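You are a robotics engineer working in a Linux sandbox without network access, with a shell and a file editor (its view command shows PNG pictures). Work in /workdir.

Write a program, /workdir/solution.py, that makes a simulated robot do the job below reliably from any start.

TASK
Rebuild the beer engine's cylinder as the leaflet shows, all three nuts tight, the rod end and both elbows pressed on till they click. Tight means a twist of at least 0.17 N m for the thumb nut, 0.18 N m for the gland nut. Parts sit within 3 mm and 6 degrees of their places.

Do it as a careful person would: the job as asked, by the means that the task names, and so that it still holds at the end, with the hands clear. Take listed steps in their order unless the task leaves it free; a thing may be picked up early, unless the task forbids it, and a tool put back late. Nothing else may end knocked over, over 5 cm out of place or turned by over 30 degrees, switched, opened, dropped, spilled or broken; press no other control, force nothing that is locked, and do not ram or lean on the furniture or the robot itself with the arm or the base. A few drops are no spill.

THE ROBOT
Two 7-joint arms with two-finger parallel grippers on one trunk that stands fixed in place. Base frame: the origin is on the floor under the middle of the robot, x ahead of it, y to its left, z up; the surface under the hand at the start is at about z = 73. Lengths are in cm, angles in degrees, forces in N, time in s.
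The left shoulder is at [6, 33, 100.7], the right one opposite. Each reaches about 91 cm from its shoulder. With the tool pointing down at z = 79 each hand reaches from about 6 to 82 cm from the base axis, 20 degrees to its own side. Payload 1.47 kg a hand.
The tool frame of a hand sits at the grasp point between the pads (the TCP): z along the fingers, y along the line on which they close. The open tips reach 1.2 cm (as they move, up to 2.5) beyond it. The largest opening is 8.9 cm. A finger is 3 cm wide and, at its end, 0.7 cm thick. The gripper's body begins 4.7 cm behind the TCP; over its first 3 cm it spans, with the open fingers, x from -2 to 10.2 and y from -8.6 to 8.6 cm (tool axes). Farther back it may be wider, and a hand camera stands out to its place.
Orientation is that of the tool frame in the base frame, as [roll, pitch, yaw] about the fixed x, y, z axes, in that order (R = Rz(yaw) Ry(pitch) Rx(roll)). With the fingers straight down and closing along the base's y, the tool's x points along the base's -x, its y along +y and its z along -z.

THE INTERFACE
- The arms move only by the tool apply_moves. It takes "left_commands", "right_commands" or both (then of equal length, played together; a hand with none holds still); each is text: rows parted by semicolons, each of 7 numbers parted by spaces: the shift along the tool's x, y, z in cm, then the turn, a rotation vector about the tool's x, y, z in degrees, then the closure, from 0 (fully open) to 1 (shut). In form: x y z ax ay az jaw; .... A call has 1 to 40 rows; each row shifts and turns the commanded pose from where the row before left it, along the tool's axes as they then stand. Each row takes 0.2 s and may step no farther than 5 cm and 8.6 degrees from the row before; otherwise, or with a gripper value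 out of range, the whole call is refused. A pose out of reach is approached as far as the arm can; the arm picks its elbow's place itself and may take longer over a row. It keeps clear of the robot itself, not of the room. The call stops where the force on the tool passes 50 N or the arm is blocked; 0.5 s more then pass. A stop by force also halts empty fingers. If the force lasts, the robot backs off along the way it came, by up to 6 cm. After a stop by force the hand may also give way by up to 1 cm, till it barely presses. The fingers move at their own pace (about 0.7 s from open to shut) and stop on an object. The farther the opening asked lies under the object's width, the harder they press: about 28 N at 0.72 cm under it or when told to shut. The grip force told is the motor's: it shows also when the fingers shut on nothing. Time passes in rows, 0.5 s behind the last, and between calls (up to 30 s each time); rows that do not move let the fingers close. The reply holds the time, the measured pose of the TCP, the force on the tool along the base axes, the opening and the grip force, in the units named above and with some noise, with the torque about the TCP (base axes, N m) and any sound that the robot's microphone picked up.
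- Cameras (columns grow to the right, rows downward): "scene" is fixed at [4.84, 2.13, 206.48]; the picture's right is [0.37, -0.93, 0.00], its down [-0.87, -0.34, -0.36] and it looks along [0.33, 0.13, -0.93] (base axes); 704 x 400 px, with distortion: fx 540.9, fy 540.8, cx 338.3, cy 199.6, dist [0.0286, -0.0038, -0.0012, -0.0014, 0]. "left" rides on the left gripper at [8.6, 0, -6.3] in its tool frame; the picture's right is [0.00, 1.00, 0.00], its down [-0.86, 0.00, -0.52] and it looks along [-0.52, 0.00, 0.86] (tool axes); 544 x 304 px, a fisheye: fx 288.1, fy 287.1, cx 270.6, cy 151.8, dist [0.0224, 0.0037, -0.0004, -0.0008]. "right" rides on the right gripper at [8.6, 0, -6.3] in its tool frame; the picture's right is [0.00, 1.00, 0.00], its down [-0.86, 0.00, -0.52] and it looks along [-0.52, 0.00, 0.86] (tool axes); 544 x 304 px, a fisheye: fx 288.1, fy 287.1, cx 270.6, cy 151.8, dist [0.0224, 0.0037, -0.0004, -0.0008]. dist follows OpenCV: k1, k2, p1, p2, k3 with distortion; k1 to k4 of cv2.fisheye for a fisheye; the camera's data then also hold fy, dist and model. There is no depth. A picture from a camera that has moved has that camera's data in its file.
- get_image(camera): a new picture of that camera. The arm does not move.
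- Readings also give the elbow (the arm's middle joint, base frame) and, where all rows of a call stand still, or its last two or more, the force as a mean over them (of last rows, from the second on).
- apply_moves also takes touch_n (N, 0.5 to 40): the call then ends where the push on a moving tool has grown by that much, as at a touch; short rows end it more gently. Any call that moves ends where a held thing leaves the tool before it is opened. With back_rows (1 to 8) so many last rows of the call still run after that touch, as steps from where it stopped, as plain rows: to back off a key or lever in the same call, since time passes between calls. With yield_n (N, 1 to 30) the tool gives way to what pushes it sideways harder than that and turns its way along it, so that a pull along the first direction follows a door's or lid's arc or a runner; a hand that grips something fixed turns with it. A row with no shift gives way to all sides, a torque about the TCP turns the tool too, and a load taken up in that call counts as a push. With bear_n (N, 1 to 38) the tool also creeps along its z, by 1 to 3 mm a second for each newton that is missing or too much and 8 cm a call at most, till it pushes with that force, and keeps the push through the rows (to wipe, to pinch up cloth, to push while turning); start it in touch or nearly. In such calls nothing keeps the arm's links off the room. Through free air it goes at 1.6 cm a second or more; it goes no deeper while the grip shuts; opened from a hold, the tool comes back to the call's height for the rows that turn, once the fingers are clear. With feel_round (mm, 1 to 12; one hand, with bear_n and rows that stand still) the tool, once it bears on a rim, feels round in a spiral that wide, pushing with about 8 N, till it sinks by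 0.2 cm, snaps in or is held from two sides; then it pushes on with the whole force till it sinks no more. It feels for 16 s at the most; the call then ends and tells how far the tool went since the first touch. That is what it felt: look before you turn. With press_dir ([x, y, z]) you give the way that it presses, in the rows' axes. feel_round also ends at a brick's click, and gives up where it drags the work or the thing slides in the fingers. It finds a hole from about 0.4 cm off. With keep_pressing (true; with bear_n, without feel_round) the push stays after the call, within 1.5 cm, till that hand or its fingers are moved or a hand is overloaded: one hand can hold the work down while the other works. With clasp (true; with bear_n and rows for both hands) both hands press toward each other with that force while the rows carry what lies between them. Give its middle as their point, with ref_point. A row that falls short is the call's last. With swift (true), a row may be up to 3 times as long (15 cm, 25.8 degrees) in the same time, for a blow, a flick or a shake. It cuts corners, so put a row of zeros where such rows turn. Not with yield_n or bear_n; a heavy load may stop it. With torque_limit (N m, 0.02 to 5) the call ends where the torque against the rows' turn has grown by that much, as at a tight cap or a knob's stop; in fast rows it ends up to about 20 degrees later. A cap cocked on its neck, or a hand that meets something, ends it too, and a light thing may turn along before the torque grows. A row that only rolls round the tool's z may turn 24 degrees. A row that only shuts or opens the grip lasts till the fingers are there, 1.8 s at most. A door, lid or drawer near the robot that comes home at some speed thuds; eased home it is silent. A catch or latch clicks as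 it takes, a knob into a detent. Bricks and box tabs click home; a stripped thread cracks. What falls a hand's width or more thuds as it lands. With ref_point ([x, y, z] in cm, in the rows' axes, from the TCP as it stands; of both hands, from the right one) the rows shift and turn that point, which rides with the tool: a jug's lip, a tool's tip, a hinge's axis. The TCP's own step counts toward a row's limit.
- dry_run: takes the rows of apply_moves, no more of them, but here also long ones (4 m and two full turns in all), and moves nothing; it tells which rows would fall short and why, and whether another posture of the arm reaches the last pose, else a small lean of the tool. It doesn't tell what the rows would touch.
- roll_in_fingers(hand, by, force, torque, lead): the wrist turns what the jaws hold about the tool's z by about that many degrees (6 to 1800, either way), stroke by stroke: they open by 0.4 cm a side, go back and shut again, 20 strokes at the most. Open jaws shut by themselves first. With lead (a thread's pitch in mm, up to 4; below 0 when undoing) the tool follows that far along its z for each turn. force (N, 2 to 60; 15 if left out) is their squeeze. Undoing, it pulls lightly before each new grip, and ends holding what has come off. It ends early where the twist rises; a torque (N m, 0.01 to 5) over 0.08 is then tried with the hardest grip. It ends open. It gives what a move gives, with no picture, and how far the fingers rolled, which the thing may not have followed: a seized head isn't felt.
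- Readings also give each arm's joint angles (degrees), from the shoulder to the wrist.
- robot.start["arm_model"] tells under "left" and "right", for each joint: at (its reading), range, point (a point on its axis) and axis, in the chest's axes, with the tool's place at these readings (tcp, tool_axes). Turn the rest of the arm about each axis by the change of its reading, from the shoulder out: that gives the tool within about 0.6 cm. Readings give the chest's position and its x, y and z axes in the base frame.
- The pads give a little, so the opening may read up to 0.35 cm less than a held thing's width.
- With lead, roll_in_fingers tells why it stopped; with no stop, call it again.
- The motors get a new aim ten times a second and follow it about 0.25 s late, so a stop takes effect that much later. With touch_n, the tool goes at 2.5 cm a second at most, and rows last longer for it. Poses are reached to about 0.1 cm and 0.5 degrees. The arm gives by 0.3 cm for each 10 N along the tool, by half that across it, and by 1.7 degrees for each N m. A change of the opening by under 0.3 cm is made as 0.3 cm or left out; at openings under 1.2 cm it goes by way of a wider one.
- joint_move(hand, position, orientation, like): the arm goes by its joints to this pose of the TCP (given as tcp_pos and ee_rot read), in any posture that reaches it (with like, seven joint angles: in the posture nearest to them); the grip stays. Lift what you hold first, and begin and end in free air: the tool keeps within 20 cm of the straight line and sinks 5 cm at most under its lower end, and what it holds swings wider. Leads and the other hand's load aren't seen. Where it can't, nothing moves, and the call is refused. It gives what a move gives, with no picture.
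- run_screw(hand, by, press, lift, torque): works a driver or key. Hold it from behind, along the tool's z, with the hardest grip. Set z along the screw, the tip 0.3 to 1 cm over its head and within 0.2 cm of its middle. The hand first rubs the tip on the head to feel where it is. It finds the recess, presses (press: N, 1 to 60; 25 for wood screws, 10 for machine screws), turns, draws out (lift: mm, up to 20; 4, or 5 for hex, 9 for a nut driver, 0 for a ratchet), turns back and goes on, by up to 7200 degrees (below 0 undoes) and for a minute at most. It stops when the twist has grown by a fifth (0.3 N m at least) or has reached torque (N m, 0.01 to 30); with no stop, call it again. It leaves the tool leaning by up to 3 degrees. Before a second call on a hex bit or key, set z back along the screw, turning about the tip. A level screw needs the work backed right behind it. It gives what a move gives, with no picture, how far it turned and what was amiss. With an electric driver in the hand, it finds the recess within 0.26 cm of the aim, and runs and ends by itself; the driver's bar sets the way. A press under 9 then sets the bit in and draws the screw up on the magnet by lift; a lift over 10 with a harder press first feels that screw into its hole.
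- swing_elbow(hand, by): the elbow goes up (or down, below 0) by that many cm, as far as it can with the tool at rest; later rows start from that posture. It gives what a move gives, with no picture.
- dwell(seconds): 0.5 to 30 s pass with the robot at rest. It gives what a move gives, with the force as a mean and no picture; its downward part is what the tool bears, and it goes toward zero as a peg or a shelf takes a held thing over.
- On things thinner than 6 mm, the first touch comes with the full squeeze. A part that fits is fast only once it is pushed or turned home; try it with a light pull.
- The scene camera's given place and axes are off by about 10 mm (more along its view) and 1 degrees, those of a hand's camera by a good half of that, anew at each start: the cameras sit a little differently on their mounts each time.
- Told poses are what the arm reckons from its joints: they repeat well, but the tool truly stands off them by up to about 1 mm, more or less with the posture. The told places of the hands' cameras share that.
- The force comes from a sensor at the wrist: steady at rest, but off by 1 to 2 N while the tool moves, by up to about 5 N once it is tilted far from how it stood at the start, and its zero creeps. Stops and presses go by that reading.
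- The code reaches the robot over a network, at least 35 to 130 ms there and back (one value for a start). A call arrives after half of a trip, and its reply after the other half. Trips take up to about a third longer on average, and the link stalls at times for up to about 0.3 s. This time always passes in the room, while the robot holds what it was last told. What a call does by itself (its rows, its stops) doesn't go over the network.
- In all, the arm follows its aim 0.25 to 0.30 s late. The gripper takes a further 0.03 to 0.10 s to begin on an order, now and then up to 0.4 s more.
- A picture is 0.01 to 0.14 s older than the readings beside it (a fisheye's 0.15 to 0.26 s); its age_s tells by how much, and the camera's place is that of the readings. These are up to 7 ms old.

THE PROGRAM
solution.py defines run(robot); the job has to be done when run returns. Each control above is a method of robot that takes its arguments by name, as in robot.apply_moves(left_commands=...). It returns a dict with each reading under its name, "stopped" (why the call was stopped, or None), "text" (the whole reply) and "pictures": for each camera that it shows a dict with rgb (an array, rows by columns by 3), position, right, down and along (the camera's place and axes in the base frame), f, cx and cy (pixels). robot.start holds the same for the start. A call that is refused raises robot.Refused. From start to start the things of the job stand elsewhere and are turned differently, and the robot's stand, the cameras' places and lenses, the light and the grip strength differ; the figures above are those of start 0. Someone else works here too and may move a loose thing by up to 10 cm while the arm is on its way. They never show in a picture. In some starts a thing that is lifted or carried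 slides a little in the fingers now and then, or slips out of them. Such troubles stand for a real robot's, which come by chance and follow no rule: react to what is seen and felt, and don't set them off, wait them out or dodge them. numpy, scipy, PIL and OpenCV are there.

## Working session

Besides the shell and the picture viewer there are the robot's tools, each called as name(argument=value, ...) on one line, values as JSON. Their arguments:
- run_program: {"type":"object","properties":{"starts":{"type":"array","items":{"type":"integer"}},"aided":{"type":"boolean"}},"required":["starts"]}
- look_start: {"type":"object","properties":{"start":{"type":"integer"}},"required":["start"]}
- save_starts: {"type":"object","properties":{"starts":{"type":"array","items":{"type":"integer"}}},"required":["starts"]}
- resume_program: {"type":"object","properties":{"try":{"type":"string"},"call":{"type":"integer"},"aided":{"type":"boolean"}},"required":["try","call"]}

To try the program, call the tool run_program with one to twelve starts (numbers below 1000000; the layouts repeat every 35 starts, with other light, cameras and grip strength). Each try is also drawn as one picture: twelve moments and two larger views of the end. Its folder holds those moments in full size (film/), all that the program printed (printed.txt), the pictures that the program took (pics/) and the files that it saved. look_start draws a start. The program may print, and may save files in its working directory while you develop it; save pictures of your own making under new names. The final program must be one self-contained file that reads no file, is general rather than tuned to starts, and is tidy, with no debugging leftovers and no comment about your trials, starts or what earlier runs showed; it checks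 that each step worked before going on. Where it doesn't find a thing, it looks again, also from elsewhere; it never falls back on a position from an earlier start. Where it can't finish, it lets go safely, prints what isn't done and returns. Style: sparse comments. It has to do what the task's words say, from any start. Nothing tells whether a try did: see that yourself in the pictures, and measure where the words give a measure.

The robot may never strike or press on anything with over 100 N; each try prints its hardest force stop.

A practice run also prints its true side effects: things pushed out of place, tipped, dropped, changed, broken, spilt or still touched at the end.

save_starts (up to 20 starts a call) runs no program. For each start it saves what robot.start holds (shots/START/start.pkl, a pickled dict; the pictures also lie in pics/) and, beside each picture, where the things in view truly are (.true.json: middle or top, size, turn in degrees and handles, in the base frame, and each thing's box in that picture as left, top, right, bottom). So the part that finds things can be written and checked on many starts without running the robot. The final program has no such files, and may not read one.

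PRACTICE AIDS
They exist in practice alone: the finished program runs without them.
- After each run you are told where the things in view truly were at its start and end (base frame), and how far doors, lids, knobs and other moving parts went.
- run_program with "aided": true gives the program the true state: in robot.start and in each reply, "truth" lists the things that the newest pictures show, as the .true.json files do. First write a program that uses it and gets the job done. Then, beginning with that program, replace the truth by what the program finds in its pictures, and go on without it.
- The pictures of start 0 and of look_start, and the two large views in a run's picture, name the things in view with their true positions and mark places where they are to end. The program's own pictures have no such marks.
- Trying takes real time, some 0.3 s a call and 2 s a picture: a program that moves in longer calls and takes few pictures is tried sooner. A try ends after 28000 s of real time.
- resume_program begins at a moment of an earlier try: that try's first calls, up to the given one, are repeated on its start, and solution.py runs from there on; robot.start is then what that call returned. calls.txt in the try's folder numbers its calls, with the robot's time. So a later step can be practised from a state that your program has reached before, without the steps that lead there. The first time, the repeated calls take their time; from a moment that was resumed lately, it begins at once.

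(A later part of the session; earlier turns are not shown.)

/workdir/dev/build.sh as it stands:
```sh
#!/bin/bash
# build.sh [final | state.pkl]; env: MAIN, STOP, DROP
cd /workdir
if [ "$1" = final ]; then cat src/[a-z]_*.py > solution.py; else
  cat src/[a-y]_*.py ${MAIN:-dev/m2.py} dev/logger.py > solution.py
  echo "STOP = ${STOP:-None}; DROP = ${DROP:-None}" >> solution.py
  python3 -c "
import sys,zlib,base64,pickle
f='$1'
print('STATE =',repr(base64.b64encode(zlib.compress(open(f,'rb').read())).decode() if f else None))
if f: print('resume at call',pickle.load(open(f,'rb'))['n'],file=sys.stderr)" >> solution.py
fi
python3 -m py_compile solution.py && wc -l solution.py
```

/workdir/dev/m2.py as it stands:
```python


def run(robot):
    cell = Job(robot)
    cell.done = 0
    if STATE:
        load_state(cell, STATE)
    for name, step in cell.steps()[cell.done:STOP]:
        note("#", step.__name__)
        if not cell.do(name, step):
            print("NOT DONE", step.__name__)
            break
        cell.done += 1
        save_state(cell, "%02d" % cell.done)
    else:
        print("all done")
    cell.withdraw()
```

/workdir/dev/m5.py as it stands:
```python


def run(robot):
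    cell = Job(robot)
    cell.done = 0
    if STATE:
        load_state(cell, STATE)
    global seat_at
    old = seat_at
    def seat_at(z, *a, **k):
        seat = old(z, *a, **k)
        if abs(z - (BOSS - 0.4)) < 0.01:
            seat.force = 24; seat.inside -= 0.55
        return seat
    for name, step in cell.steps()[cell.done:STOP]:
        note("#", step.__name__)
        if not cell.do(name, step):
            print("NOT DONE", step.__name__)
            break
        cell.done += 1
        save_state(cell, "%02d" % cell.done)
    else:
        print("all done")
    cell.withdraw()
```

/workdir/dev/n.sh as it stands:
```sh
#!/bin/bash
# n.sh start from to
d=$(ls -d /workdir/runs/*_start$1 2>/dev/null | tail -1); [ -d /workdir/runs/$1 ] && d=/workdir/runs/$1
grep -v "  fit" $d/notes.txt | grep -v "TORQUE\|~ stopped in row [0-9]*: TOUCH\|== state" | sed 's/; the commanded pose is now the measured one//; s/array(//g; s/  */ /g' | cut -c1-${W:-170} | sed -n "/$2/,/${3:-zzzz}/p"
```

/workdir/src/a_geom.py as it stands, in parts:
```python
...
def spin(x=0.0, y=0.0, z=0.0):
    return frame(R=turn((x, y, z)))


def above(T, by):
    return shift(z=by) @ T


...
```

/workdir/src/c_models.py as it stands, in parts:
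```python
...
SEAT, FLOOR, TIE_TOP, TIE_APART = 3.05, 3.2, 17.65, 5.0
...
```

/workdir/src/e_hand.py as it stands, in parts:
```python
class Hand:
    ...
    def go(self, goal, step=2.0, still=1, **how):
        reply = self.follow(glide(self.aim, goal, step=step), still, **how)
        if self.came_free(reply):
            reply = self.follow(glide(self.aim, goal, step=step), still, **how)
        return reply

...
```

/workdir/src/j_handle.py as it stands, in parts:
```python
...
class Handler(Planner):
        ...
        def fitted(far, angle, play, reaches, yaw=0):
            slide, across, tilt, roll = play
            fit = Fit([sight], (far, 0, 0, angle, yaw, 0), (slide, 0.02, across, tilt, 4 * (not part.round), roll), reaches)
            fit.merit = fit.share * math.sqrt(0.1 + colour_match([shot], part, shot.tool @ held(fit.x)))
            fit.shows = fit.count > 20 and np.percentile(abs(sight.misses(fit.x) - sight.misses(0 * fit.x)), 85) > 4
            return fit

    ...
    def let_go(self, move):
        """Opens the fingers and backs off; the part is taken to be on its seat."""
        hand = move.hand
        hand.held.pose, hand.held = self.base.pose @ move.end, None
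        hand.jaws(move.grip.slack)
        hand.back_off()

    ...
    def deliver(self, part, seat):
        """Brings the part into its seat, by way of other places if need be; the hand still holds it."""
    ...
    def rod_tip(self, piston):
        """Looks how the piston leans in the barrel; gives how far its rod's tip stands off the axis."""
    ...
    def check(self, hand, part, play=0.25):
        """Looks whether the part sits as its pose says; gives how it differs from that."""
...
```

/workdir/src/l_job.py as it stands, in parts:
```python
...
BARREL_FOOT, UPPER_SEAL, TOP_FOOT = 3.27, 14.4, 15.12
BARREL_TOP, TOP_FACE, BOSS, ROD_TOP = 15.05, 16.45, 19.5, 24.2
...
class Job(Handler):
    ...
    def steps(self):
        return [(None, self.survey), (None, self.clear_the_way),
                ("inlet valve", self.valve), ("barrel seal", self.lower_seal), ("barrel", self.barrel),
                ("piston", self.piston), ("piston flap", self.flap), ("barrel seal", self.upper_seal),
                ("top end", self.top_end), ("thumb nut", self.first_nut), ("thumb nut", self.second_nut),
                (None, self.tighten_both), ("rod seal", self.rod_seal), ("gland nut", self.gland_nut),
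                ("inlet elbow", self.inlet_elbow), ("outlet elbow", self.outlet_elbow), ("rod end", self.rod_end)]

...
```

resume_program(try="043_start2055", call=277, aided=true)

```text
start 2055: the program ran to its end; ended at 598 s after 44 calls; force stops 0; side effects: none; picture: runs/044_start2055/film.png
truly, at the start (base frame, cm): inlet valve middle [50.0, 17.3, 74.4], turned -37.0 degrees; barrel seal middle [45.2, 34.6, 73.3], turned -158.0 degrees; barrel seal middle [47.9, 25.8, 73.3], turned -88.0 degrees; cylinder barrel middle [68.5, -5.7, 78.9], turned 171.0 degrees; piston middle [64.6, 29.6, 83.5], turned 116.0 degrees; piston flap middle [41.6, 13.7, 73.4], turned -95.0 degrees; top end middle [64.6, -21.9, 75.2], turned 22.0 degrees; rod seal middle [44.6, 8.4, 73.5], turned 117.0 degrees; thumb nut middle [51.2, -10.8, 73.9], turned 58.0 degrees; thumb nut middle [36.4, -16.9, 73.9], turned -118.0 degrees; gland nut middle [42.0, -16.3, 74.0], turned 172.0 degrees; rod end middle [59.9, -11.8, 73.9], turned -167.0 degrees; inlet elbow middle [67.0, 1.5, 73.7], turned -98.0 degrees; outlet elbow middle [60.6, 14.0, 73.7], turned -62.0 degrees
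truly, at the end (base frame, cm): barrel seal middle [55.8, 2.0, 87.7], turned 98.0 degrees; barrel seal middle [55.8, 2.0, 76.5], turned -158.0 degrees; cylinder barrel middle [55.8, 2.0, 82.1], turned -162.0 degrees; piston middle [55.8, 2.0, 86.7], turned 85.0 degrees; piston flap middle [55.8, 2.0, 79.4], turned -138.0 degrees; top end middle [54.4, 1.9, 90.3], turned -90.0 degrees; rod seal middle [44.6, 8.4, 73.5], turned 117.0 degrees; thumb nut middle [51.2, -10.8, 73.9], turned 58.0 degrees; thumb nut middle [36.4, -16.9, 73.9], turned -118.0 degrees; gland nut middle [42.0, -16.3, 74.0], turned 172.0 degrees; rod end middle [60.0, -12.1, 73.9], turned -99.0 degrees; inlet elbow middle [67.0, 1.5, 73.7], turned -98.0 degrees; outlet elbow middle [60.6, 14.0, 73.7], turned -62.0 degrees; blue stopper middle [46.3, -68.5, 76.4], turned 90.0 degrees
all done
real 135 cpu 3
```

```bash
cd /workdir && W=190 dev/n.sh 044_start2055 "# top_end" | head -30;  W=190 dev/n.sh 043_start2058 "# upper" "# top"| head -24; grep "passed its limit" runs/043_start2058/notes.txt | cut -c1-100
```

```text
[277] # top_end
[281] tip [-0.05 0.02 0. ] (-0.1,-0.0,3.2-24.2 y86 t0)
[281] move top end right p0 w2.6 s3.8 
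[290] close True 2.61 24.0 err [-0.03 0.09 0.04] tilt 0/0
[293] hold err [-0.06 0.05 0.02] tilt 0/0
[298] lower 1.05 [-0.06 -0.35 -0.01] err [-0.05 -0. -0.44] tilt 0/0
[315] press True 0.59:-0 0.43:5 0.43:11 0.42:17 0.42:20 0.32:21 0.24:22 0.09:22 -0.08:22 -0.23:22 -0.35:22 -0.46:22 -0.62:23 -0.70:5 -0.70:1 -0.70:-0 -0.69:-0 err [-0.1 -0.01 1.1 ] tilt 1/0
[318] seated top end (-1.5,-0.1,15.1-19.5 y-90 t0) saw ([ 0.01, -0.06, 0.01]), 'tilt 1 yaw 0.2') merit 0.73 n 441
[318] !! all done
[321] !! real 135 cpu 3
[187] # upper_seal
[191] move barrel seal left p50 w0.6 s1.9 
[199] close True 0.48 26.1 
[202] hold 
[205] lower 0.47 [-0.11 -0.02 1.36] 
[209] seated barrel seal unseen saw ([-0.01, 0.02, 0.04]), 'tilt 1 yaw 0.0') merit 0.84 n 199
[209] trouble no way to press the barrel seal
[209] !! upper_seal: no way to press the barrel seal
[214] seated barrel seal unseen saw ([-0.01, 0.1 , -0.03]), 'tilt 2 yaw -0.0') merit 0.81 n 208
[231] press True 0.10:6 0.09:10 0.07:13 0.06:17 0.07:5 0.06:3 
[232] ~ stopped in row 1: the held thing left the tool
[237] seated barrel seal unseen saw ([-0.03, 0. , -0.11]), 'tilt 5 yaw 0.1') merit 0.46 n 252
[237] # top_end
[791]   ~ heard: snap | stopped in row 3: the force on the tool passed its limit at 50 N (the readin
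```

```bash
cd /workdir && python3 - <<'EOF'
s=open('dev/m2.py').read()
s=s.replace('''    for name, step in cell.steps()''','''    old, n = cell.look_at_hold, [0]
    def look(hand, shot):
        old(hand, shot); n[0] += 1
        if n[0] == 1:
            hand.grip = hand.grip @ spin(z=3.5)
    cell.look_at_hold = look
    def top_end(part):
        if not n[0]:
            piston = cell.fitted("piston")
            move, goal = cell.deliver(part, seat_at(TOP_FOOT, [ROD_TOP, TIE_TOP], aside=cell.rod_tip(piston)))
            move.hand.go(above(goal, 3.2), 0.4)
            move.hand.go(above(goal, 3.2) @ spin(z=25))
            move.hand.go(above(goal, 2.7) @ spin(z=25))
            cell.let_go(move)
            cell.check(move.hand, part, 0.3)
        Job.top_end(cell, part)
    cell.top_end = top_end
    for name, step in cell.steps()''')
open('dev/m5.py','w').write(s)
EOF
MAIN=dev/m5.py STOP=9 bash dev/build.sh runs/043_start2055/state_08.pkl
```

```text
3213 solution.pyresume at call 277
```

resume_program(try="043_start2055", call=277, aided=true)

```text
start 2055: the program ran to its end; ended at 669 s after 71 calls; force stops 0; side effects: none; picture: runs/045_start2055/film.png
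truly, at the start (base frame, cm): inlet valve middle [50.0, 17.3, 74.4], turned -37.0 degrees; barrel seal middle [45.2, 34.6, 73.3], turned -158.0 degrees; barrel seal middle [47.9, 25.8, 73.3], turned -88.0 degrees; cylinder barrel middle [68.5, -5.7, 78.9], turned 171.0 degrees; piston middle [64.6, 29.6, 83.5], turned 116.0 degrees; piston flap middle [41.6, 13.7, 73.4], turned -95.0 degrees; top end middle [64.6, -21.9, 75.2], turned 22.0 degrees; rod seal middle [44.6, 8.4, 73.5], turned 117.0 degrees; thumb nut middle [51.2, -10.8, 73.9], turned 58.0 degrees; thumb nut middle [36.4, -16.9, 73.9], turned -118.0 degrees; gland nut middle [42.0, -16.3, 74.0], turned 172.0 degrees; rod end middle [59.9, -11.8, 73.9], turned -167.0 degrees; inlet elbow middle [67.0, 1.5, 73.7], turned -98.0 degrees; outlet elbow middle [60.6, 14.0, 73.7], turned -62.0 degrees
truly, at the end (base frame, cm): barrel seal middle [55.8, 1.9, 76.5], turned -155.0 degrees; cylinder barrel middle [55.8, 2.0, 82.1], turned -159.0 degrees; piston middle [55.8, 2.0, 86.7], turned 86.0 degrees; piston flap middle [55.7, 2.0, 79.4], turned -137.0 degrees; top end middle [54.4, 2.1, 90.3], turned -90.0 degrees; rod seal middle [44.6, 8.4, 73.5], turned 117.0 degrees; thumb nut middle [51.2, -10.8, 73.9], turned 58.0 degrees; thumb nut middle [36.4, -16.9, 73.9], turned -118.0 degrees; gland nut middle [42.0, -16.3, 74.0], turned 172.0 degrees; rod end middle [60.0, -12.1, 73.9], turned -99.0 degrees; inlet elbow middle [67.0, 1.5, 73.7], turned -98.0 degrees; outlet elbow middle [60.6, 14.0, 73.7], turned -62.0 degrees; blue stopper middle [46.3, -68.5, 76.4], turned 90.0 degrees
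top_end: the top end does not sit right
all done
real 216 cpu 17
```

```bash
cd /workdir && W=190 dev/n.sh 045_start2055 "# top_end" | head -44
```

```text
[277] # top_end
[281] tip [-0.04 0.01 0. ] (-0.1,-0.0,3.2-24.2 y86 t0)
[281] move top end right p0 w2.6 s3.8 
[290] close True 2.61 24.2 err [-0.08 0.11 0.04] tilt 0/0
[293] hold err [ 0. -0.04 0.02] tilt 0/0
[296] lower 2.73 [0.18 0.22 1.95] err [-0.01 0.1 -0.01] tilt 0/0
[297] ~ the right tool went since the first touch: [0.0, 0.06, -2.75] | stopped in row 2: it sank and bears again, or is held from two sides
[297] feel [55.89 2.11 93.15] [-0.2 -1.86 5.83] err [-0.14 0.09 0.05] tilt 1/1
[299] lower -0.02 [-0.22 -0.28 1.15] err [-0.08 0.06 0.03] tilt 0/0
[300] hold err [-0. 0.03 -0.04] tilt 0/0
[306] seated top end (-1.4,0.8,17.5-22.5 y-116 t2) saw None merit 0.19 n 432
[310] seated top end (-1.4,0.8,17.5-22.5 y-116 t2) saw ([0.08, 0.17, 2.76]), 'tilt 3 yaw -26.1') merit 0.78 n 917
[310] trouble the top end does not sit right
[310] !! top_end: the top end does not sit right
[314] tip [-0.05 0.09 0. ] (-0.1,0.1,3.2-24.2 y86 t0)
[314] move top end left p0 w2.6 s3.8 
[327] close True 2.61 26.7 err [ 0.06 -0.02 0. ] tilt 2/3
[333] hold err [-0.03 -0.03 0.02] tilt 0/0
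[336] lower 0.01 [-0.57 0.13 2.63] err [ 0.01 -0.06 0. ] tilt 0/0
[342] press True 0.01:8 0.01:12 0.01:16 0.01:4 0.01:2 0.01:2 err [-0.05 -0.04 0. ] tilt 0/0
[345] seated top end (-1.5,0.1,15.1-19.5 y-90 t0) saw ([ 0.05, 0.03, -0. ]), 'tilt 1 yaw 0.1') merit 0.73 n 412
[345] !! all done
[348] !! real 216 cpu 17
```

```bash
cd /workdir && rm -rf dev/keep/v38; cp -r src dev/keep/v38; bash dev/build.sh
```

```text
3196 solution.py
```

run_program(starts=[2031,2034,2035,2036,2037,2040,2041,2042,2043,2044,2045,2046], aided=true)

```text
start 2031: the program ran to its end; ended at 1587 s after 895 calls; force stops 0; side effects: none; picture: runs/046_start2031/film.png
truly, at the start (base frame, cm): inlet valve middle [44.7, 12.3, 74.4], turned -113.0 degrees; barrel seal middle [39.6, 33.7, 73.3], turned -111.0 degrees; barrel seal middle [44.5, 46.1, 73.3], turned -141.0 degrees; cylinder barrel middle [73.3, 16.9, 78.9], turned 74.0 degrees; piston middle [60.2, 34.0, 83.5], turned -117.0 degrees; piston flap middle [54.7, 48.2, 73.4], turned 40.0 degrees; top end middle [71.4, -4.6, 75.2], turned -89.0 degrees; rod seal middle [54.7, 40.1, 73.5], turned -126.0 degrees; thumb nut middle [53.8, 1.5, 73.9], turned 150.0 degrees; thumb nut middle [76.6, 10.5, 73.9], turned -164.0 degrees; gland nut middle [60.6, 0.8, 74.0], turned 48.0 degrees; rod end middle [46.1, 24.4, 73.9], turned 153.0 degrees; inlet elbow middle [57.9, -6.4, 73.7], turned 35.0 degrees; outlet elbow middle [44.8, 41.3, 73.7], turned 155.0 degrees
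truly, at the end (base frame, cm): barrel seal middle [60.8, 17.0, 76.5], turned 157.0 degrees; cylinder barrel middle [60.8, 17.0, 82.1], turned -164.0 degrees; piston middle [60.9, 17.0, 86.7], turned -132.0 degrees; piston flap middle [60.9, 17.0, 79.4], turned 8.0 degrees; top end middle [59.4, 17.0, 90.3], turned -90.0 degrees; thumb nut middle [60.8, 22.0, 90.4], turned -149.0 degrees; thumb nut middle [60.8, 12.0, 90.4], turned 117.0 degrees; gland nut middle [60.9, 17.0, 92.4], turned 52.0 degrees; rod end middle [60.8, 17.0, 97.8], turned 165.0 degrees; inlet elbow middle [54.2, 17.0, 76.8], turned -88.0 degrees; outlet elbow middle [55.5, 17.0, 90.1], turned -89.0 degrees; blue stopper middle [51.3, -53.5, 76.4], turned 90.0 degrees; red stopper middle [51.3, -59.5, 76.4], turned 90.0 degrees
barrel: the barrel has left the fingers
rod_seal: the rod seal has left the fingers
all done
real 2348 cpu 138

start 2034: the program ran to its end; ended at 2006 s after 1001 calls; force stops 0; side effects: none; picture: runs/046_start2034/film.png
truly, at the start (base frame, cm): inlet valve middle [48.8, -31.8, 74.4], turned 110.0 degrees; barrel seal middle [47.5, 11.3, 73.3], turned -67.0 degrees; barrel seal middle [60.0, 32.8, 73.3], turned -138.0 degrees; cylinder barrel middle [49.0, 37.6, 78.9], turned 39.0 degrees; piston middle [64.7, 16.0, 83.5], turned -22.0 degrees; piston flap middle [53.1, 20.4, 73.4], turned -9.0 degrees; top end middle [70.1, -21.6, 75.2], turned 77.0 degrees; rod seal middle [52.6, 26.3, 73.5], turned 135.0 degrees; thumb nut middle [49.0, -20.8, 73.9], turned 12.0 degrees; thumb nut middle [58.4, -18.0, 73.9], turned -140.0 degrees; gland nut middle [65.4, 7.7, 74.0], turned 80.0 degrees; rod end middle [52.3, -15.4, 73.9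], turned -47.0 degrees; inlet elbow middle [56.1, -33.6, 73.7], turned -49.0 degrees; outlet elbow middle [54.0, 3.0, 74.3], turned -78.0 degrees
truly, at the end (base frame, cm): barrel seal middle [60.8, -2.9, 76.5], turned -15.0 degrees; barrel seal middle [60.9, -2.9, 87.7], turned 152.0 degrees; cylinder barrel middle [60.9, -2.9, 82.1], turned -22.0 degrees; piston middle [60.9, -3.0, 86.7], turned -37.0 degrees; piston flap middle [60.8, -2.9, 79.4], turned -42.0 degrees; top end middle [59.4, -3.0, 90.3], turned -90.0 degrees; thumb nut middle [60.8, -8.0, 90.4], turned -113.0 degrees; thumb nut middle [60.8, 2.0, 90.4], turned 36.0 degrees; gland nut middle [60.9, -3.0, 92.4], turned 67.0 degrees; rod end middle [60.9, -3.0, 97.8], turned 120.0 degrees; inlet elbow middle [54.3, -3.0, 76.8], turned -89.0 degrees; outlet elbow middle [55.5, -3.0, 90.1], turned -89.0 degrees
second_nut: the thumb nut has left the fingers
second_nut: the thumb nut has left the fingers
gland_nut: the gland nut has left the fingers
all done
real 2869 cpu 319

start 2035: the program ran to its end; ended at 1018 s after 363 calls; force stops 0; side effects: none; picture: runs/046_start2035/film.png
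truly, at the start (base frame, cm): inlet valve middle [74.5, 24.5, 74.4], turned 147.0 degrees; barrel seal middle [53.2, 1.2, 73.3], turned 34.0 degrees; barrel seal middle [55.0, 12.0, 73.3], turned 84.0 degrees; cylinder barrel middle [77.2, 17.0, 78.9], turned 148.0 degrees; piston middle [67.1, 28.1, 83.5], turned -30.0 degrees; piston flap middle [76.7, -15.0, 73.4], turned -152.0 degrees; top end middle [61.1, -21.5, 75.2], turned 148.0 degrees; rod seal middle [61.9, 15.1, 73.5], turned -5.0 degrees; thumb nut middle [47.9, -20.9, 73.9], turned 154.0 degrees; thumb nut middle [46.2, -16.2, 73.9], turned 99.0 degrees; gland nut middle [47.4, -28.1, 74.0], turned -172.0 degrees; rod end middle [52.1, -9.3, 73.9], turned -128.0 degrees; inlet elbow middle [65.5, 16.5, 73.7], turned 163.0 degrees; outlet elbow middle [72.0, 11.2, 73.7], turned 104.0 degrees
truly, at the end (base frame, cm): inlet valve middle [86.7, 16.6, 74.1], turned 175.0 degrees; barrel seal middle [53.2, 1.2, 73.3], turned 34.0 degrees; barrel seal middle [55.0, 12.0, 73.3], turned 84.0 degrees; cylinder barrel middle [77.2, 17.0, 78.9], turned 148.0 degrees; piston middle [67.1, 28.1, 83.5], turned -30.0 degrees; piston flap middle [76.7, -15.0, 73.4], turned -152.0 degrees; top end middle [61.1, -21.5, 75.2], turned 148.0 degrees; rod seal middle [61.9, 15.1, 73.5], turned -5.0 degrees; thumb nut middle [47.9, -20.9, 73.9], turned 154.0 degrees; thumb nut middle [46.2, -16.2, 73.9], turned 99.0 degrees; gland nut middle [47.4, -28.1, 74.0], turned -172.0 degrees; rod end middle [52.1, -9.3, 73.9], turned -128.0 degrees; inlet elbow middle [65.5, 16.5, 73.7], turned 163.0 degrees; outlet elbow middle [72.0, 11.2, 73.7], turned 104.0 degrees
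valve: no way to press the inlet valve
valve: no way to press the inlet valve
valve: no way to press the inlet valve
valve: no way to press the inlet valve
valve: no way to press the inlet valve
valve: no way to press the inlet valve
valve: no way to press the inlet valve
valve: no way to press the inlet valve
valve: no way to press the inlet valve
NOT DONE valve
real 2221 cpu 1213

start 2036: the program ran to its end; ended at 1556 s after 854 calls; force stops 0; side effects: none; picture: runs/046_start2036/film.png
truly, at the start (base frame, cm): inlet valve middle [47.3, 42.8, 74.4], turned -122.0 degrees; barrel seal middle [57.7, -3.4, 73.3], turned 21.0 degrees; barrel seal middle [47.5, 34.1, 73.3], turned 35.0 degrees; cylinder barrel middle [70.3, 23.1, 78.9], turned 165.0 degrees; piston middle [66.3, 34.3, 83.5], turned -59.0 degrees; piston flap middle [78.5, 32.7, 73.4], turned -165.0 degrees; top end middle [75.1, -0.3, 75.2], turned -170.0 degrees; rod seal middle [79.7, 21.5, 73.5], turned 61.0 degrees; thumb nut middle [50.4, -3.8, 73.9], turned 68.0 degrees; thumb nut middle [52.9, 16.7, 73.9], turned 118.0 degrees; gland nut middle [51.2, 24.6, 74.0], turned -52.0 degrees; rod end middle [59.2, -14.2, 73.9], turned -92.0 degrees; inlet elbow middle [77.9, 20.2, 73.7], turned -37.0 degrees; outlet elbow middle [74.1, 13.5, 73.7], turned 160.0 degrees
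truly, at the end (base frame, cm): barrel seal middle [65.9, 12.0, 76.5], turned -40.0 degrees; cylinder barrel middle [66.0, 11.9, 82.1], turned 108.0 degrees; piston middle [65.9, 12.0, 86.7], turned -70.0 degrees; top end middle [64.4, 12.1, 90.3], turned -90.0 degrees; thumb nut middle [65.8, 7.0, 90.4], turned -4.0 degrees; thumb nut middle [65.8, 17.0, 90.4], turned -134.0 degrees; gland nut middle [65.9, 12.0, 92.4], turned -41.0 degrees; rod end middle [65.9, 12.1, 97.8], turned 150.0 degrees; inlet elbow middle [59.3, 12.0, 76.8], turned -89.0 degrees; outlet elbow middle [60.5, 12.1, 90.1], turned -89.0 degrees
all done
real 2445 cpu 141

start 2037: the program ran to its end; ended at 1431 s after 801 calls; force stops 0; side effects: none; picture: runs/046_start2037/film.png
truly, at the start (base frame, cm): inlet valve middle [47.7, 28.3, 74.4], turned 89.0 degrees; barrel seal middle [62.5, 46.2, 73.3], turned -163.0 degrees; barrel seal middle [64.3, 34.3, 73.3], turned -176.0 degrees; cylinder barrel middle [54.6, 22.5, 78.9], turned 75.0 degrees; piston middle [47.1, 10.7, 83.5], turned 85.0 degrees; piston flap middle [42.6, 32.9, 73.4], turned 177.0 degrees; top end middle [68.0, -2.3, 75.2], turned -107.0 degrees; rod seal middle [66.4, 25.4, 73.5], turned 70.0 degrees; thumb nut middle [48.3, -12.9, 73.9], turned 124.0 degrees; thumb nut middle [71.1, 14.8, 73.9], turned 76.0 degrees; gland nut middle [39.0, -3.9, 74.0], turned 128.0 degrees; rod end middle [49.9, -6.4, 73.9], turned -137.0 degrees; inlet elbow middle [71.8, 22.7, 73.7], turned 124.0 degrees; outlet elbow middle [51.2, 1.5, 73.7], turned -34.0 degrees
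truly, at the end (base frame, cm): barrel seal middle [60.9, 12.0, 76.5], turned 94.0 degrees; cylinder barrel middle [60.9, 11.9, 82.1], turned 0.0 degrees; piston middle [60.9, 11.9, 86.7], turned 99.0 degrees; piston flap middle [60.9, 11.8, 79.4], turned 128.0 degrees; top end middle [59.4, 12.0, 90.3], turned -90.0 degrees; thumb nut middle [60.8, 7.0, 90.4], turned 53.0 degrees; thumb nut middle [60.8, 17.0, 90.4], turned -155.0 degrees; gland nut middle [60.9, 12.0, 92.4], turned 132.0 degrees; rod end middle [60.9, 11.9, 97.8], turned 119.0 degrees; inlet elbow middle [54.2, 12.0, 76.8], turned -88.0 degrees; outlet elbow middle [55.5, 12.0, 90.1], turned -90.0 degrees; blue stopper middle [51.3, -58.5, 76.4], turned 90.0 degrees; red stopper middle [51.3, -64.5, 76.4], turned 90.0 degrees
all done
real 2291 cpu 108

start 2040: the program ran to its end; ended at 1619 s after 876 calls; force stops 0; side effects: none; picture: runs/046_start2040/film.png
truly, at the start (base frame, cm): inlet valve middle [52.0, 17.0, 74.4], turned 132.0 degrees; barrel seal middle [36.2, 34.8, 73.3], turned -23.0 degrees; barrel seal middle [47.4, 25.7, 73.3], turned -82.0 degrees; cylinder barrel middle [56.3, 29.2, 78.9], turned -68.0 degrees; piston middle [59.7, 19.0, 83.5], turned 103.0 degrees; piston flap middle [56.1, 7.4, 73.4], turned -14.0 degrees; top end middle [56.5, -18.5, 75.2], turned -172.0 degrees; rod seal middle [69.6, -2.0, 73.5], turned 39.0 degrees; thumb nut middle [42.4, -7.8, 73.9], turned 64.0 degrees; thumb nut middle [68.3, -12.8, 73.9], turned -138.0 degrees; gland nut middle [33.3, -23.5, 74.0], turned -118.0 degrees; rod end middle [44.2, -14.9, 73.9], turned 161.0 degrees; inlet elbow middle [42.6, -22.8, 73.7], turned 126.0 degrees;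 outlet elbow middle [58.6, 7.6, 73.9], turned 56.0 degrees
truly, at the end (base frame, cm): barrel seal middle [55.8, -3.0, 76.5], turned -60.0 degrees; cylinder barrel middle [55.8, -3.0, 82.1], turned -129.0 degrees; piston middle [55.8, -2.9, 86.7], turned 89.0 degrees; top end middle [54.4, -2.9, 90.3], turned -90.0 degrees; thumb nut middle [55.8, 2.0, 90.4], turned 112.0 degrees; thumb nut middle [55.8, -8.0, 90.4], turned -80.0 degrees; gland nut middle [55.9, -2.9, 92.4], turned -113.0 degrees; rod end middle [55.8, -2.9, 97.8], turned 124.0 degrees; inlet elbow middle [49.3, -3.0, 76.8], turned -88.0 degrees; outlet elbow middle [50.5, -2.9, 90.1], turned -90.0 degrees
flap: the piston flap does not go in
flap: the piston flap does not go in
all done
real 2423 cpu 130

start 2041: the program ran to its end; ended at 1496 s after 835 calls; force stops 0; side effects: none; picture: runs/046_start2041/film.png
truly, at the start (base frame, cm): inlet valve middle [58.1, 36.8, 74.4], turned 73.0 degrees; barrel seal middle [52.3, 14.9, 73.3], turned 146.0 degrees; barrel seal middle [56.9, 28.8, 73.3], turned -103.0 degrees; cylinder barrel middle [64.3, 20.2, 78.9], turned 161.0 degrees; piston middle [67.3, 36.1, 83.5], turned -77.0 degrees; piston flap middle [65.6, 28.1, 73.4], turned 8.0 degrees; top end middle [64.9, -12.7, 75.2], turned 126.0 degrees; rod seal middle [77.7, 40.3, 73.5], turned -87.0 degrees; thumb nut middle [52.5, -7.9, 73.9], turned 65.0 degrees; thumb nut middle [49.1, -19.4, 73.9], turned 109.0 degrees; gland nut middle [51.3, 4.5, 74.0], turned -133.0 degrees; rod end middle [44.0, -8.3, 73.9], turned -57.0 degrees; inlet elbow middle [51.1, 19.4, 73.7], turned -115.0 degrees; outlet elbow middle [44.8, -12.6, 73.7], turned -14.0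 degrees
truly, at the end (base frame, cm): barrel seal middle [65.8, 7.1, 76.5], turned 56.0 degrees; cylinder barrel middle [65.9, 7.1, 82.1], turned 131.0 degrees; piston middle [65.9, 7.1, 86.7], turned -108.0 degrees; top end middle [64.4, 7.0, 90.3], turned -90.0 degrees; thumb nut middle [65.8, 12.0, 90.4], turned 132.0 degrees; thumb nut middle [65.8, 2.0, 90.4], turned 29.0 degrees; gland nut middle [65.9, 7.0, 92.4], turned 7.0 degrees; rod end middle [65.9, 7.1, 97.8], turned 150.0 degrees; inlet elbow middle [59.2, 7.1, 76.8], turned -92.0 degrees; outlet elbow middle [60.5, 7.0, 90.1], turned -89.0 degrees
all done
real 2391 cpu 97

start 2042: the program ran to its end; ended at 1470 s after 850 calls; force stops 0; side effects: none; picture: runs/046_start2042/film.png
truly, at the start (base frame, cm): inlet valve middle [47.4, -33.5, 74.4], turned -79.0 degrees; barrel seal middle [61.2, -21.0, 73.3], turned 103.0 degrees; barrel seal middle [77.2, -17.4, 73.3], turned 4.0 degrees; cylinder barrel middle [65.2, -50.2, 78.9], turned -36.0 degrees; piston middle [81.7, -25.4, 83.5], turned -140.0 degrees; piston flap middle [76.6, -35.3, 73.4], turned -43.0 degrees; top end middle [45.9, -57.2, 75.2], turned 145.0 degrees; rod seal middle [74.7, -43.1, 73.5], turned 151.0 degrees; thumb nut middle [33.2, -51.1, 73.9], turned -110.0 degrees; thumb nut middle [55.7, -62.2, 73.9], turned -143.0 degrees; gland nut middle [36.7, -42.3, 74.0], turned -18.0 degrees; rod end middle [44.4, -39.5, 73.9], turned 39.0 degrees; inlet elbow middle [69.5, -6.5, 73.7], turned -39.0 degrees; outlet elbow middle [25.8, -44.7, 73.7], turned 50.0 degrees
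truly, at the end (base frame, cm): inlet valve middle [58.5, -41.6, 76.3], turned -33.0 degrees; barrel seal middle [58.6, -41.6, 76.5], turned 132.0 degrees; barrel seal middle [58.7, -41.6, 87.7], turned 10.0 degrees; cylinder barrel middle [58.7, -41.6, 82.1], turned -6.0 degrees; piston middle [58.6, -41.6, 86.7], turned -156.0 degrees; piston flap middle [58.7, -41.5, 79.4], turned 70.0 degrees; top end middle [57.6, -40.6, 90.3], turned -135.0 degrees; rod seal middle [58.6, -41.6, 92.5], turned 118.0 degrees; thumb nut middle [55.0, -45.1, 90.4], turned -63.0 degrees; thumb nut middle [62.1, -38.1, 90.4], turned 59.0 degrees; gland nut middle [58.6, -41.6, 92.4], turned -30.0 degrees; rod end middle [58.6, -41.6, 97.9], turned -90.0 degrees; inlet elbow middle [53.9, -37.0, 76.8], turned -136.0 degrees; outlet elbow middle [54.8, -37.8, 90.1], turned -136.0 degrees
flap: the piston flap has left the fingers
top_end: the top end has left the fingers
all done
real 2386 cpu 101

start 2043: the program ran to its end; ended at 1690 s after 876 calls; force stops 1, the hardest at 50 N; side effects: none; picture: runs/046_start2043/film.png
truly, at the start (base frame, cm): inlet valve middle [69.2, 26.8, 74.4], turned 18.0 degrees; barrel seal middle [72.0, 16.8, 73.3], turned -59.0 degrees; barrel seal middle [49.3, 22.7, 73.3], turned -122.0 degrees; cylinder barrel middle [43.0, 40.7, 78.9], turned -10.0 degrees; piston middle [65.5, 32.6, 83.5], turned 43.0 degrees; piston flap middle [43.1, 31.2, 73.4], turned -34.0 degrees; top end middle [68.4, -10.0, 75.2], turned 23.0 degrees; rod seal middle [63.5, 23.7, 73.5], turned 62.0 degrees; thumb nut middle [47.7, -4.2, 73.9], turned 164.0 degrees; thumb nut middle [57.2, -0.6, 73.9], turned 83.0 degrees; gland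 nut middle [47.5, 2.0, 74.0], turned 41.0 degrees; rod end middle [41.0, -7.8, 73.9], turned 54.0 degrees; inlet elbow middle [39.0, 33.5, 74.6], turned -172.0 degrees; outlet elbow middle [47.5, 21.8, 74.2], turned 17.0 degrees
truly, at the end (base frame, cm): barrel seal middle [60.8, 12.0, 76.6], turned -134.0 degrees; cylinder barrel middle [60.9, 12.0, 82.2], turned -90.0 degrees; piston middle [60.9, 12.0, 86.7], turned 28.0 degrees; piston flap middle [60.9, 11.9, 79.4], turned -30.0 degrees; top end middle [59.4, 12.0, 90.3], turned -90.0 degrees; thumb nut middle [60.8, 7.0, 90.4], turned 103.0 degrees; thumb nut middle [60.8, 17.0, 90.4], turned -99.0 degrees; gland nut middle [60.9, 11.9, 92.4], turned 60.0 degrees; rod end middle [60.9, 12.0, 97.8], turned 90.0 degrees; inlet elbow middle [54.3, 12.0, 76.8], turned -91.0 degrees; outlet elbow middle [55.5, 11.9, 90.1], turned -88.0 degrees; blue stopper middle [51.3, -58.5, 76.4], turned 90.0 degrees; red stopper middle [51.3, -64.5, 76.4], turned 90.0 degrees
all done
real 2448 cpu 142

start 2044: the program ran to its end; ended at 1684 s after 934 calls; force stops 0; side effects: none; picture: runs/046_start2044/film.png
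truly, at the start (base frame, cm): inlet valve middle [52.6, 40.5, 74.4], turned 180.0 degrees; barrel seal middle [58.2, 21.6, 73.3], turned 94.0 degrees; barrel seal middle [50.1, 48.8, 73.3], turned -1.0 degrees; cylinder barrel middle [72.5, 9.9, 78.9], turned -95.0 degrees; piston middle [77.4, 28.7, 83.5], turned 155.0 degrees; piston flap middle [74.0, -4.3, 73.4], turned -159.0 degrees; top end middle [68.0, -14.4, 75.2], turned -175.0 degrees; rod seal middle [68.5, 27.9, 73.5], turned 27.0 degrees; thumb nut middle [37.0, -13.4, 73.9], turned -95.0 degrees; thumb nut middle [42.0, -14.2, 73.9], turned -71.0 degrees; gland nut middle [48.9, -13.7, 74.0], turned 168.0 degrees; rod end middle [57.6, -19.4, 73.9], turned -72.0 degrees; inlet elbow middle [56.8, -7.9, 73.7], turned -110.0 degrees; outlet elbow middle [67.4, 10.2, 74.0], turned -13.0 degrees
truly, at the end (base frame, cm): barrel seal middle [60.8, 7.1, 76.5], turned 18.0 degrees; cylinder barrel middle [60.8, 7.1, 82.1], turned -140.0 degrees; piston middle [60.9, 7.1, 86.7], turned 124.0 degrees; top end middle [59.4, 7.0, 90.3], turned -90.0 degrees; thumb nut middle [60.8, 2.0, 90.4], turned -78.0 degrees; thumb nut middle [60.8, 12.0, 90.4], turned -20.0 degrees; gland nut middle [60.9, 7.0, 92.4], turned 170.0 degrees; rod end middle [60.9, 7.0, 97.8], turned 150.0 degrees; inlet elbow middle [54.2, 7.0, 76.8], turned -91.0 degrees; outlet elbow middle [55.5, 7.0, 90.1], turned -91.0 degrees; blue stopper middle [51.3, -63.5, 76.4], turned 90.0 degrees
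inlet_elbow: the inlet elbow has left the fingers
all done
real 2580 cpu 162

start 2045: the program ran to its end; ended at 1629 s after 910 calls; force stops 0; side effects: none; picture: runs/046_start2045/film.png
truly, at the start (base frame, cm): inlet valve middle [60.3, 0.2, 74.4], turned 89.0 degrees; barrel seal middle [59.0, 29.1, 73.3], turned 139.0 degrees; barrel seal middle [42.4, 29.0, 73.3], turned -151.0 degrees; cylinder barrel middle [59.8, 38.1, 78.9], turned 86.0 degrees; piston middle [47.8, 39.9, 83.5], turned -175.0 degrees; piston flap middle [70.4, 4.5, 73.4], turned 114.0 degrees; top end middle [68.6, -10.5, 75.2], turned -13.0 degrees; rod seal middle [73.8, 14.9, 73.5], turned 18.0 degrees; thumb nut middle [44.0, -4.4, 73.9], turned 35.0 degrees; thumb nut middle [39.7, -9.9, 73.9], turned -18.0 degrees; gland nut middle [53.4, -1.5, 74.0], turned -79.0 degrees; rod end middle [48.7, 10.5, 73.9], turned -130.0 degrees; inlet elbow middle [41.5, 32.6, 74.0], turned 77.0 degrees; outlet elbow middle [35.3, 18.5, 73.7], turned -178.0 degrees
truly, at the end (base frame, cm): barrel seal middle [60.8, 12.0, 76.5], turned 51.0 degrees; cylinder barrel middle [60.9, 12.1, 82.1], turned 5.0 degrees; piston middle [60.9, 12.0, 86.7], turned 152.0 degrees; piston flap middle [60.9, 12.1, 79.4], turned 86.0 degrees; top end middle [59.4, 12.0, 90.3], turned -90.0 degrees; thumb nut middle [60.8, 17.0, 90.4], turned 96.0 degrees; thumb nut middle [60.8, 7.0, 90.4], turned -93.0 degrees; gland nut middle [60.9, 11.9, 92.4], turned -27.0 degrees; rod end middle [60.9, 12.0, 97.8], turned 120.0 degrees; inlet elbow middle [54.3, 12.0, 76.8], turned -89.0 degrees; outlet elbow middle [55.5, 12.0, 90.1], turned -91.0 degrees; blue stopper middle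 [51.3, -58.5, 76.4], turned 90.0 degrees; red stopper middle [51.3, -64.5, 76.4], turned 90.0 degrees
inlet_elbow: the inlet elbow has left the fingers
all done
real 2655 cpu 150

start 2046: the program ran to its end; ended at 1579 s after 840 calls; force stops 0; side effects: none; picture: runs/046_start2046/film.png
truly, at the start (base frame, cm): inlet valve middle [57.4, 17.8, 74.4], turned 111.0 degrees; barrel seal middle [54.2, 4.2, 73.3], turned -124.0 degrees; barrel seal middle [54.9, 38.7, 73.3], turned -166.0 degrees; cylinder barrel middle [75.9, 33.5, 78.9], turned -152.0 degrees; piston middle [77.6, 21.4, 83.5], turned 25.0 degrees; piston flap middle [69.0, 23.4, 73.4], turned 164.0 degrees; top end middle [70.9, -12.6, 75.2], turned -158.0 degrees; rod seal middle [62.2, 29.7, 73.5], turned -9.0 degrees; thumb nut middle [48.7, -11.4, 73.9], turned 104.0 degrees; thumb nut middle [57.2, -18.8, 73.9], turned 97.0 degrees; gland nut middle [56.2, -8.7, 74.0], turned -105.0 degrees; rod end middle [46.8, -5.6, 73.9], turned 136.0 degrees; inlet elbow middle [50.8, 17.9, 73.7], turned -136.0 degrees; outlet elbow middle [54.0, 28.8, 73.7], turned 174.0 degrees
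truly, at the end (base frame, cm): barrel seal middle [65.9, 7.0, 76.5], turned -167.0 degrees; cylinder barrel middle [65.9, 6.9, 82.1], turned 147.0 degrees; piston middle [65.8, 7.0, 86.7], turned 10.0 degrees; top end middle [64.4, 7.0, 90.3], turned -90.0 degrees; thumb nut middle [65.8, 12.0, 90.4], turned 161.0 degrees; thumb nut middle [65.8, 2.0, 90.4], turned 23.0 degrees; gland nut middle [65.9, 7.0, 92.4], turned -102.0 degrees; rod end middle [65.8, 6.9, 97.8], turned 90.0 degrees; inlet elbow middle [59.2, 7.0, 76.8], turned -90.0 degrees; outlet elbow middle [60.5, 7.0, 90.1], turned -93.0 degrees
inlet_elbow: the inlet elbow has left the fingers
all done
real 2473 cpu 118
```

```bash
cd /workdir; W=170 dev/n.sh 046_start2035 "# clear" | head -24; echo; W=170 dev/n.sh 046_start2040 "# flap" "# upper" | head -30; grep "passed its limit" runs/046_start2043/notes.txt | cut -c1-60
```

```text
[50] # clear_the_way
[50] # valve
[50] move inlet valve left p0 w1.4 s3.7 
[79] sought [('inlet valve', [18.7, 23.3, 1.2]), 119, '(18.7,23.3,-0.7-3.0 y14 t111)')] merit 0.98 n 317
[79] aside inlet valve None (18.7,23.3,-0.7-3.0 y14 t111)
[79] no move
[79] aside inlet valve None (18.7,23.3,-0.7-3.0 y14 t111)
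[79] no move
[79] aside inlet valve None (18.7,23.3,-0.7-3.0 y14 t111)
[79] no move
[120] sought [('inlet valve', [19.4, 24.1, 1.4]), 121, '(19.4,24.0,-0.9-3.1 y45 t111)')] merit 0.98 n 317
[120] dragged inlet valve
[120] aside inlet valve None (19.4,24.0,-0.9-3.1 y45 t111)
[120] no move
[120] aside inlet valve None (19.4,24.0,-0.9-3.1 y45 t111)
[120] no move
[120] aside inlet valve None (19.4,24.0,-0.9-3.1 y45 t111)
[120] no move
[153] sought [('inlet valve', [20.9, 19.6, 1. ]), 65, '(20.9,19.6,-0.9-3.2 y175 t111)')] merit 0.98 n 317
[153] dragged inlet valve
[153] aside inlet valve None (20.9,19.6,-0.9-3.2 y175 t111)
[153] no move
[153] aside inlet valve None (20.9,19.6,-0.9-3.2 y175 t111)
[153] no move

[210] # flap
[214] tip [-0.06 -0.08 0. ] (-0.1,-0.1,3.2-24.2 y88 t0)
[214] move piston flap left p-20 w3.4 s3.3 
[222] close True 3.2 7.7 err [ 0.04 -0.13 -0.01] tilt 0/1
[225] hold err [-0.05 0.06 0.01] tilt 1/0
[228] lower 17.98 [-0.03 0.4 0.08] err [ 0.03 0.02 -0.05] tilt 2/0
[230] hold err [-0.02 0.01 0. ] tilt 2/0
[234] lower 18.03 [ 0.18 -0.18 0.09] err [ 0.03 -0.04 0. ] tilt 3/0
[236] hold err [-0.01 0.01 -0. ] tilt 3/0
[239] lower 17.97 [ 0.1 -0.04 0.08] err [-0.01 0.01 -0.03] tilt 3/0
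[239] trouble the piston flap does not go in
[239] !! flap: the piston flap does not go in
[244] hold err [-0.06 -0.05 -0.04] tilt 3/0
[248] lower 0.12 [-0.1 -0.49 -0.1 ] err [-0.11 -0.07 -0.09] tilt 1/0
[254] tip [ 0.04 -0.09 0. ] (-0.1,-0.1,3.2-24.2 y88 t0)
[254] move piston flap right p0 w3.4 s4.2 
[263] close True 3.28 10.0 err [ 0.02 -0.04 0.05] tilt 0/0
[266] hold err [-0.06 -0.02 -0.02] tilt 0/0
[271] lower 17.94 [-0.19 -0.02 0.18] err [-0. -0.01 0.09] tilt 1/0
[273] hold err [0.01 0.05 0. ] tilt 1/0
[277] lower 17.98 [-0.11 0.12 0.55] err [-0.01 -0.01 0.05] tilt 1/0
[279] hold err [ 0.01 -0.03 0.04] tilt 1/0
[284] lower 17.92 [0.05 0.01 0.04] err [-0.01 0.05 0.11] tilt 5/0
[284] trouble the piston flap does not go in
[284] !! flap: the piston flap does not go in
[289] hold err [-0.07 -0.02 0.12] tilt 5/0
[293] lower 0.05 [-0.21 0.13 -0.02] err [-0.04 0.03 0.08] tilt 4/0
[301] tip [-0.08 -0.07 0. ] (-0.1,-0.1,3.2-24.2 y88 t0)
[301] move piston flap right p0 w3.4 s4.2 
[309] close True 3.28 10.0 err [-0.02 0. 0.04] tilt 0/0
[638]   ~ stopped in row 1: the force on the tool passed its
```

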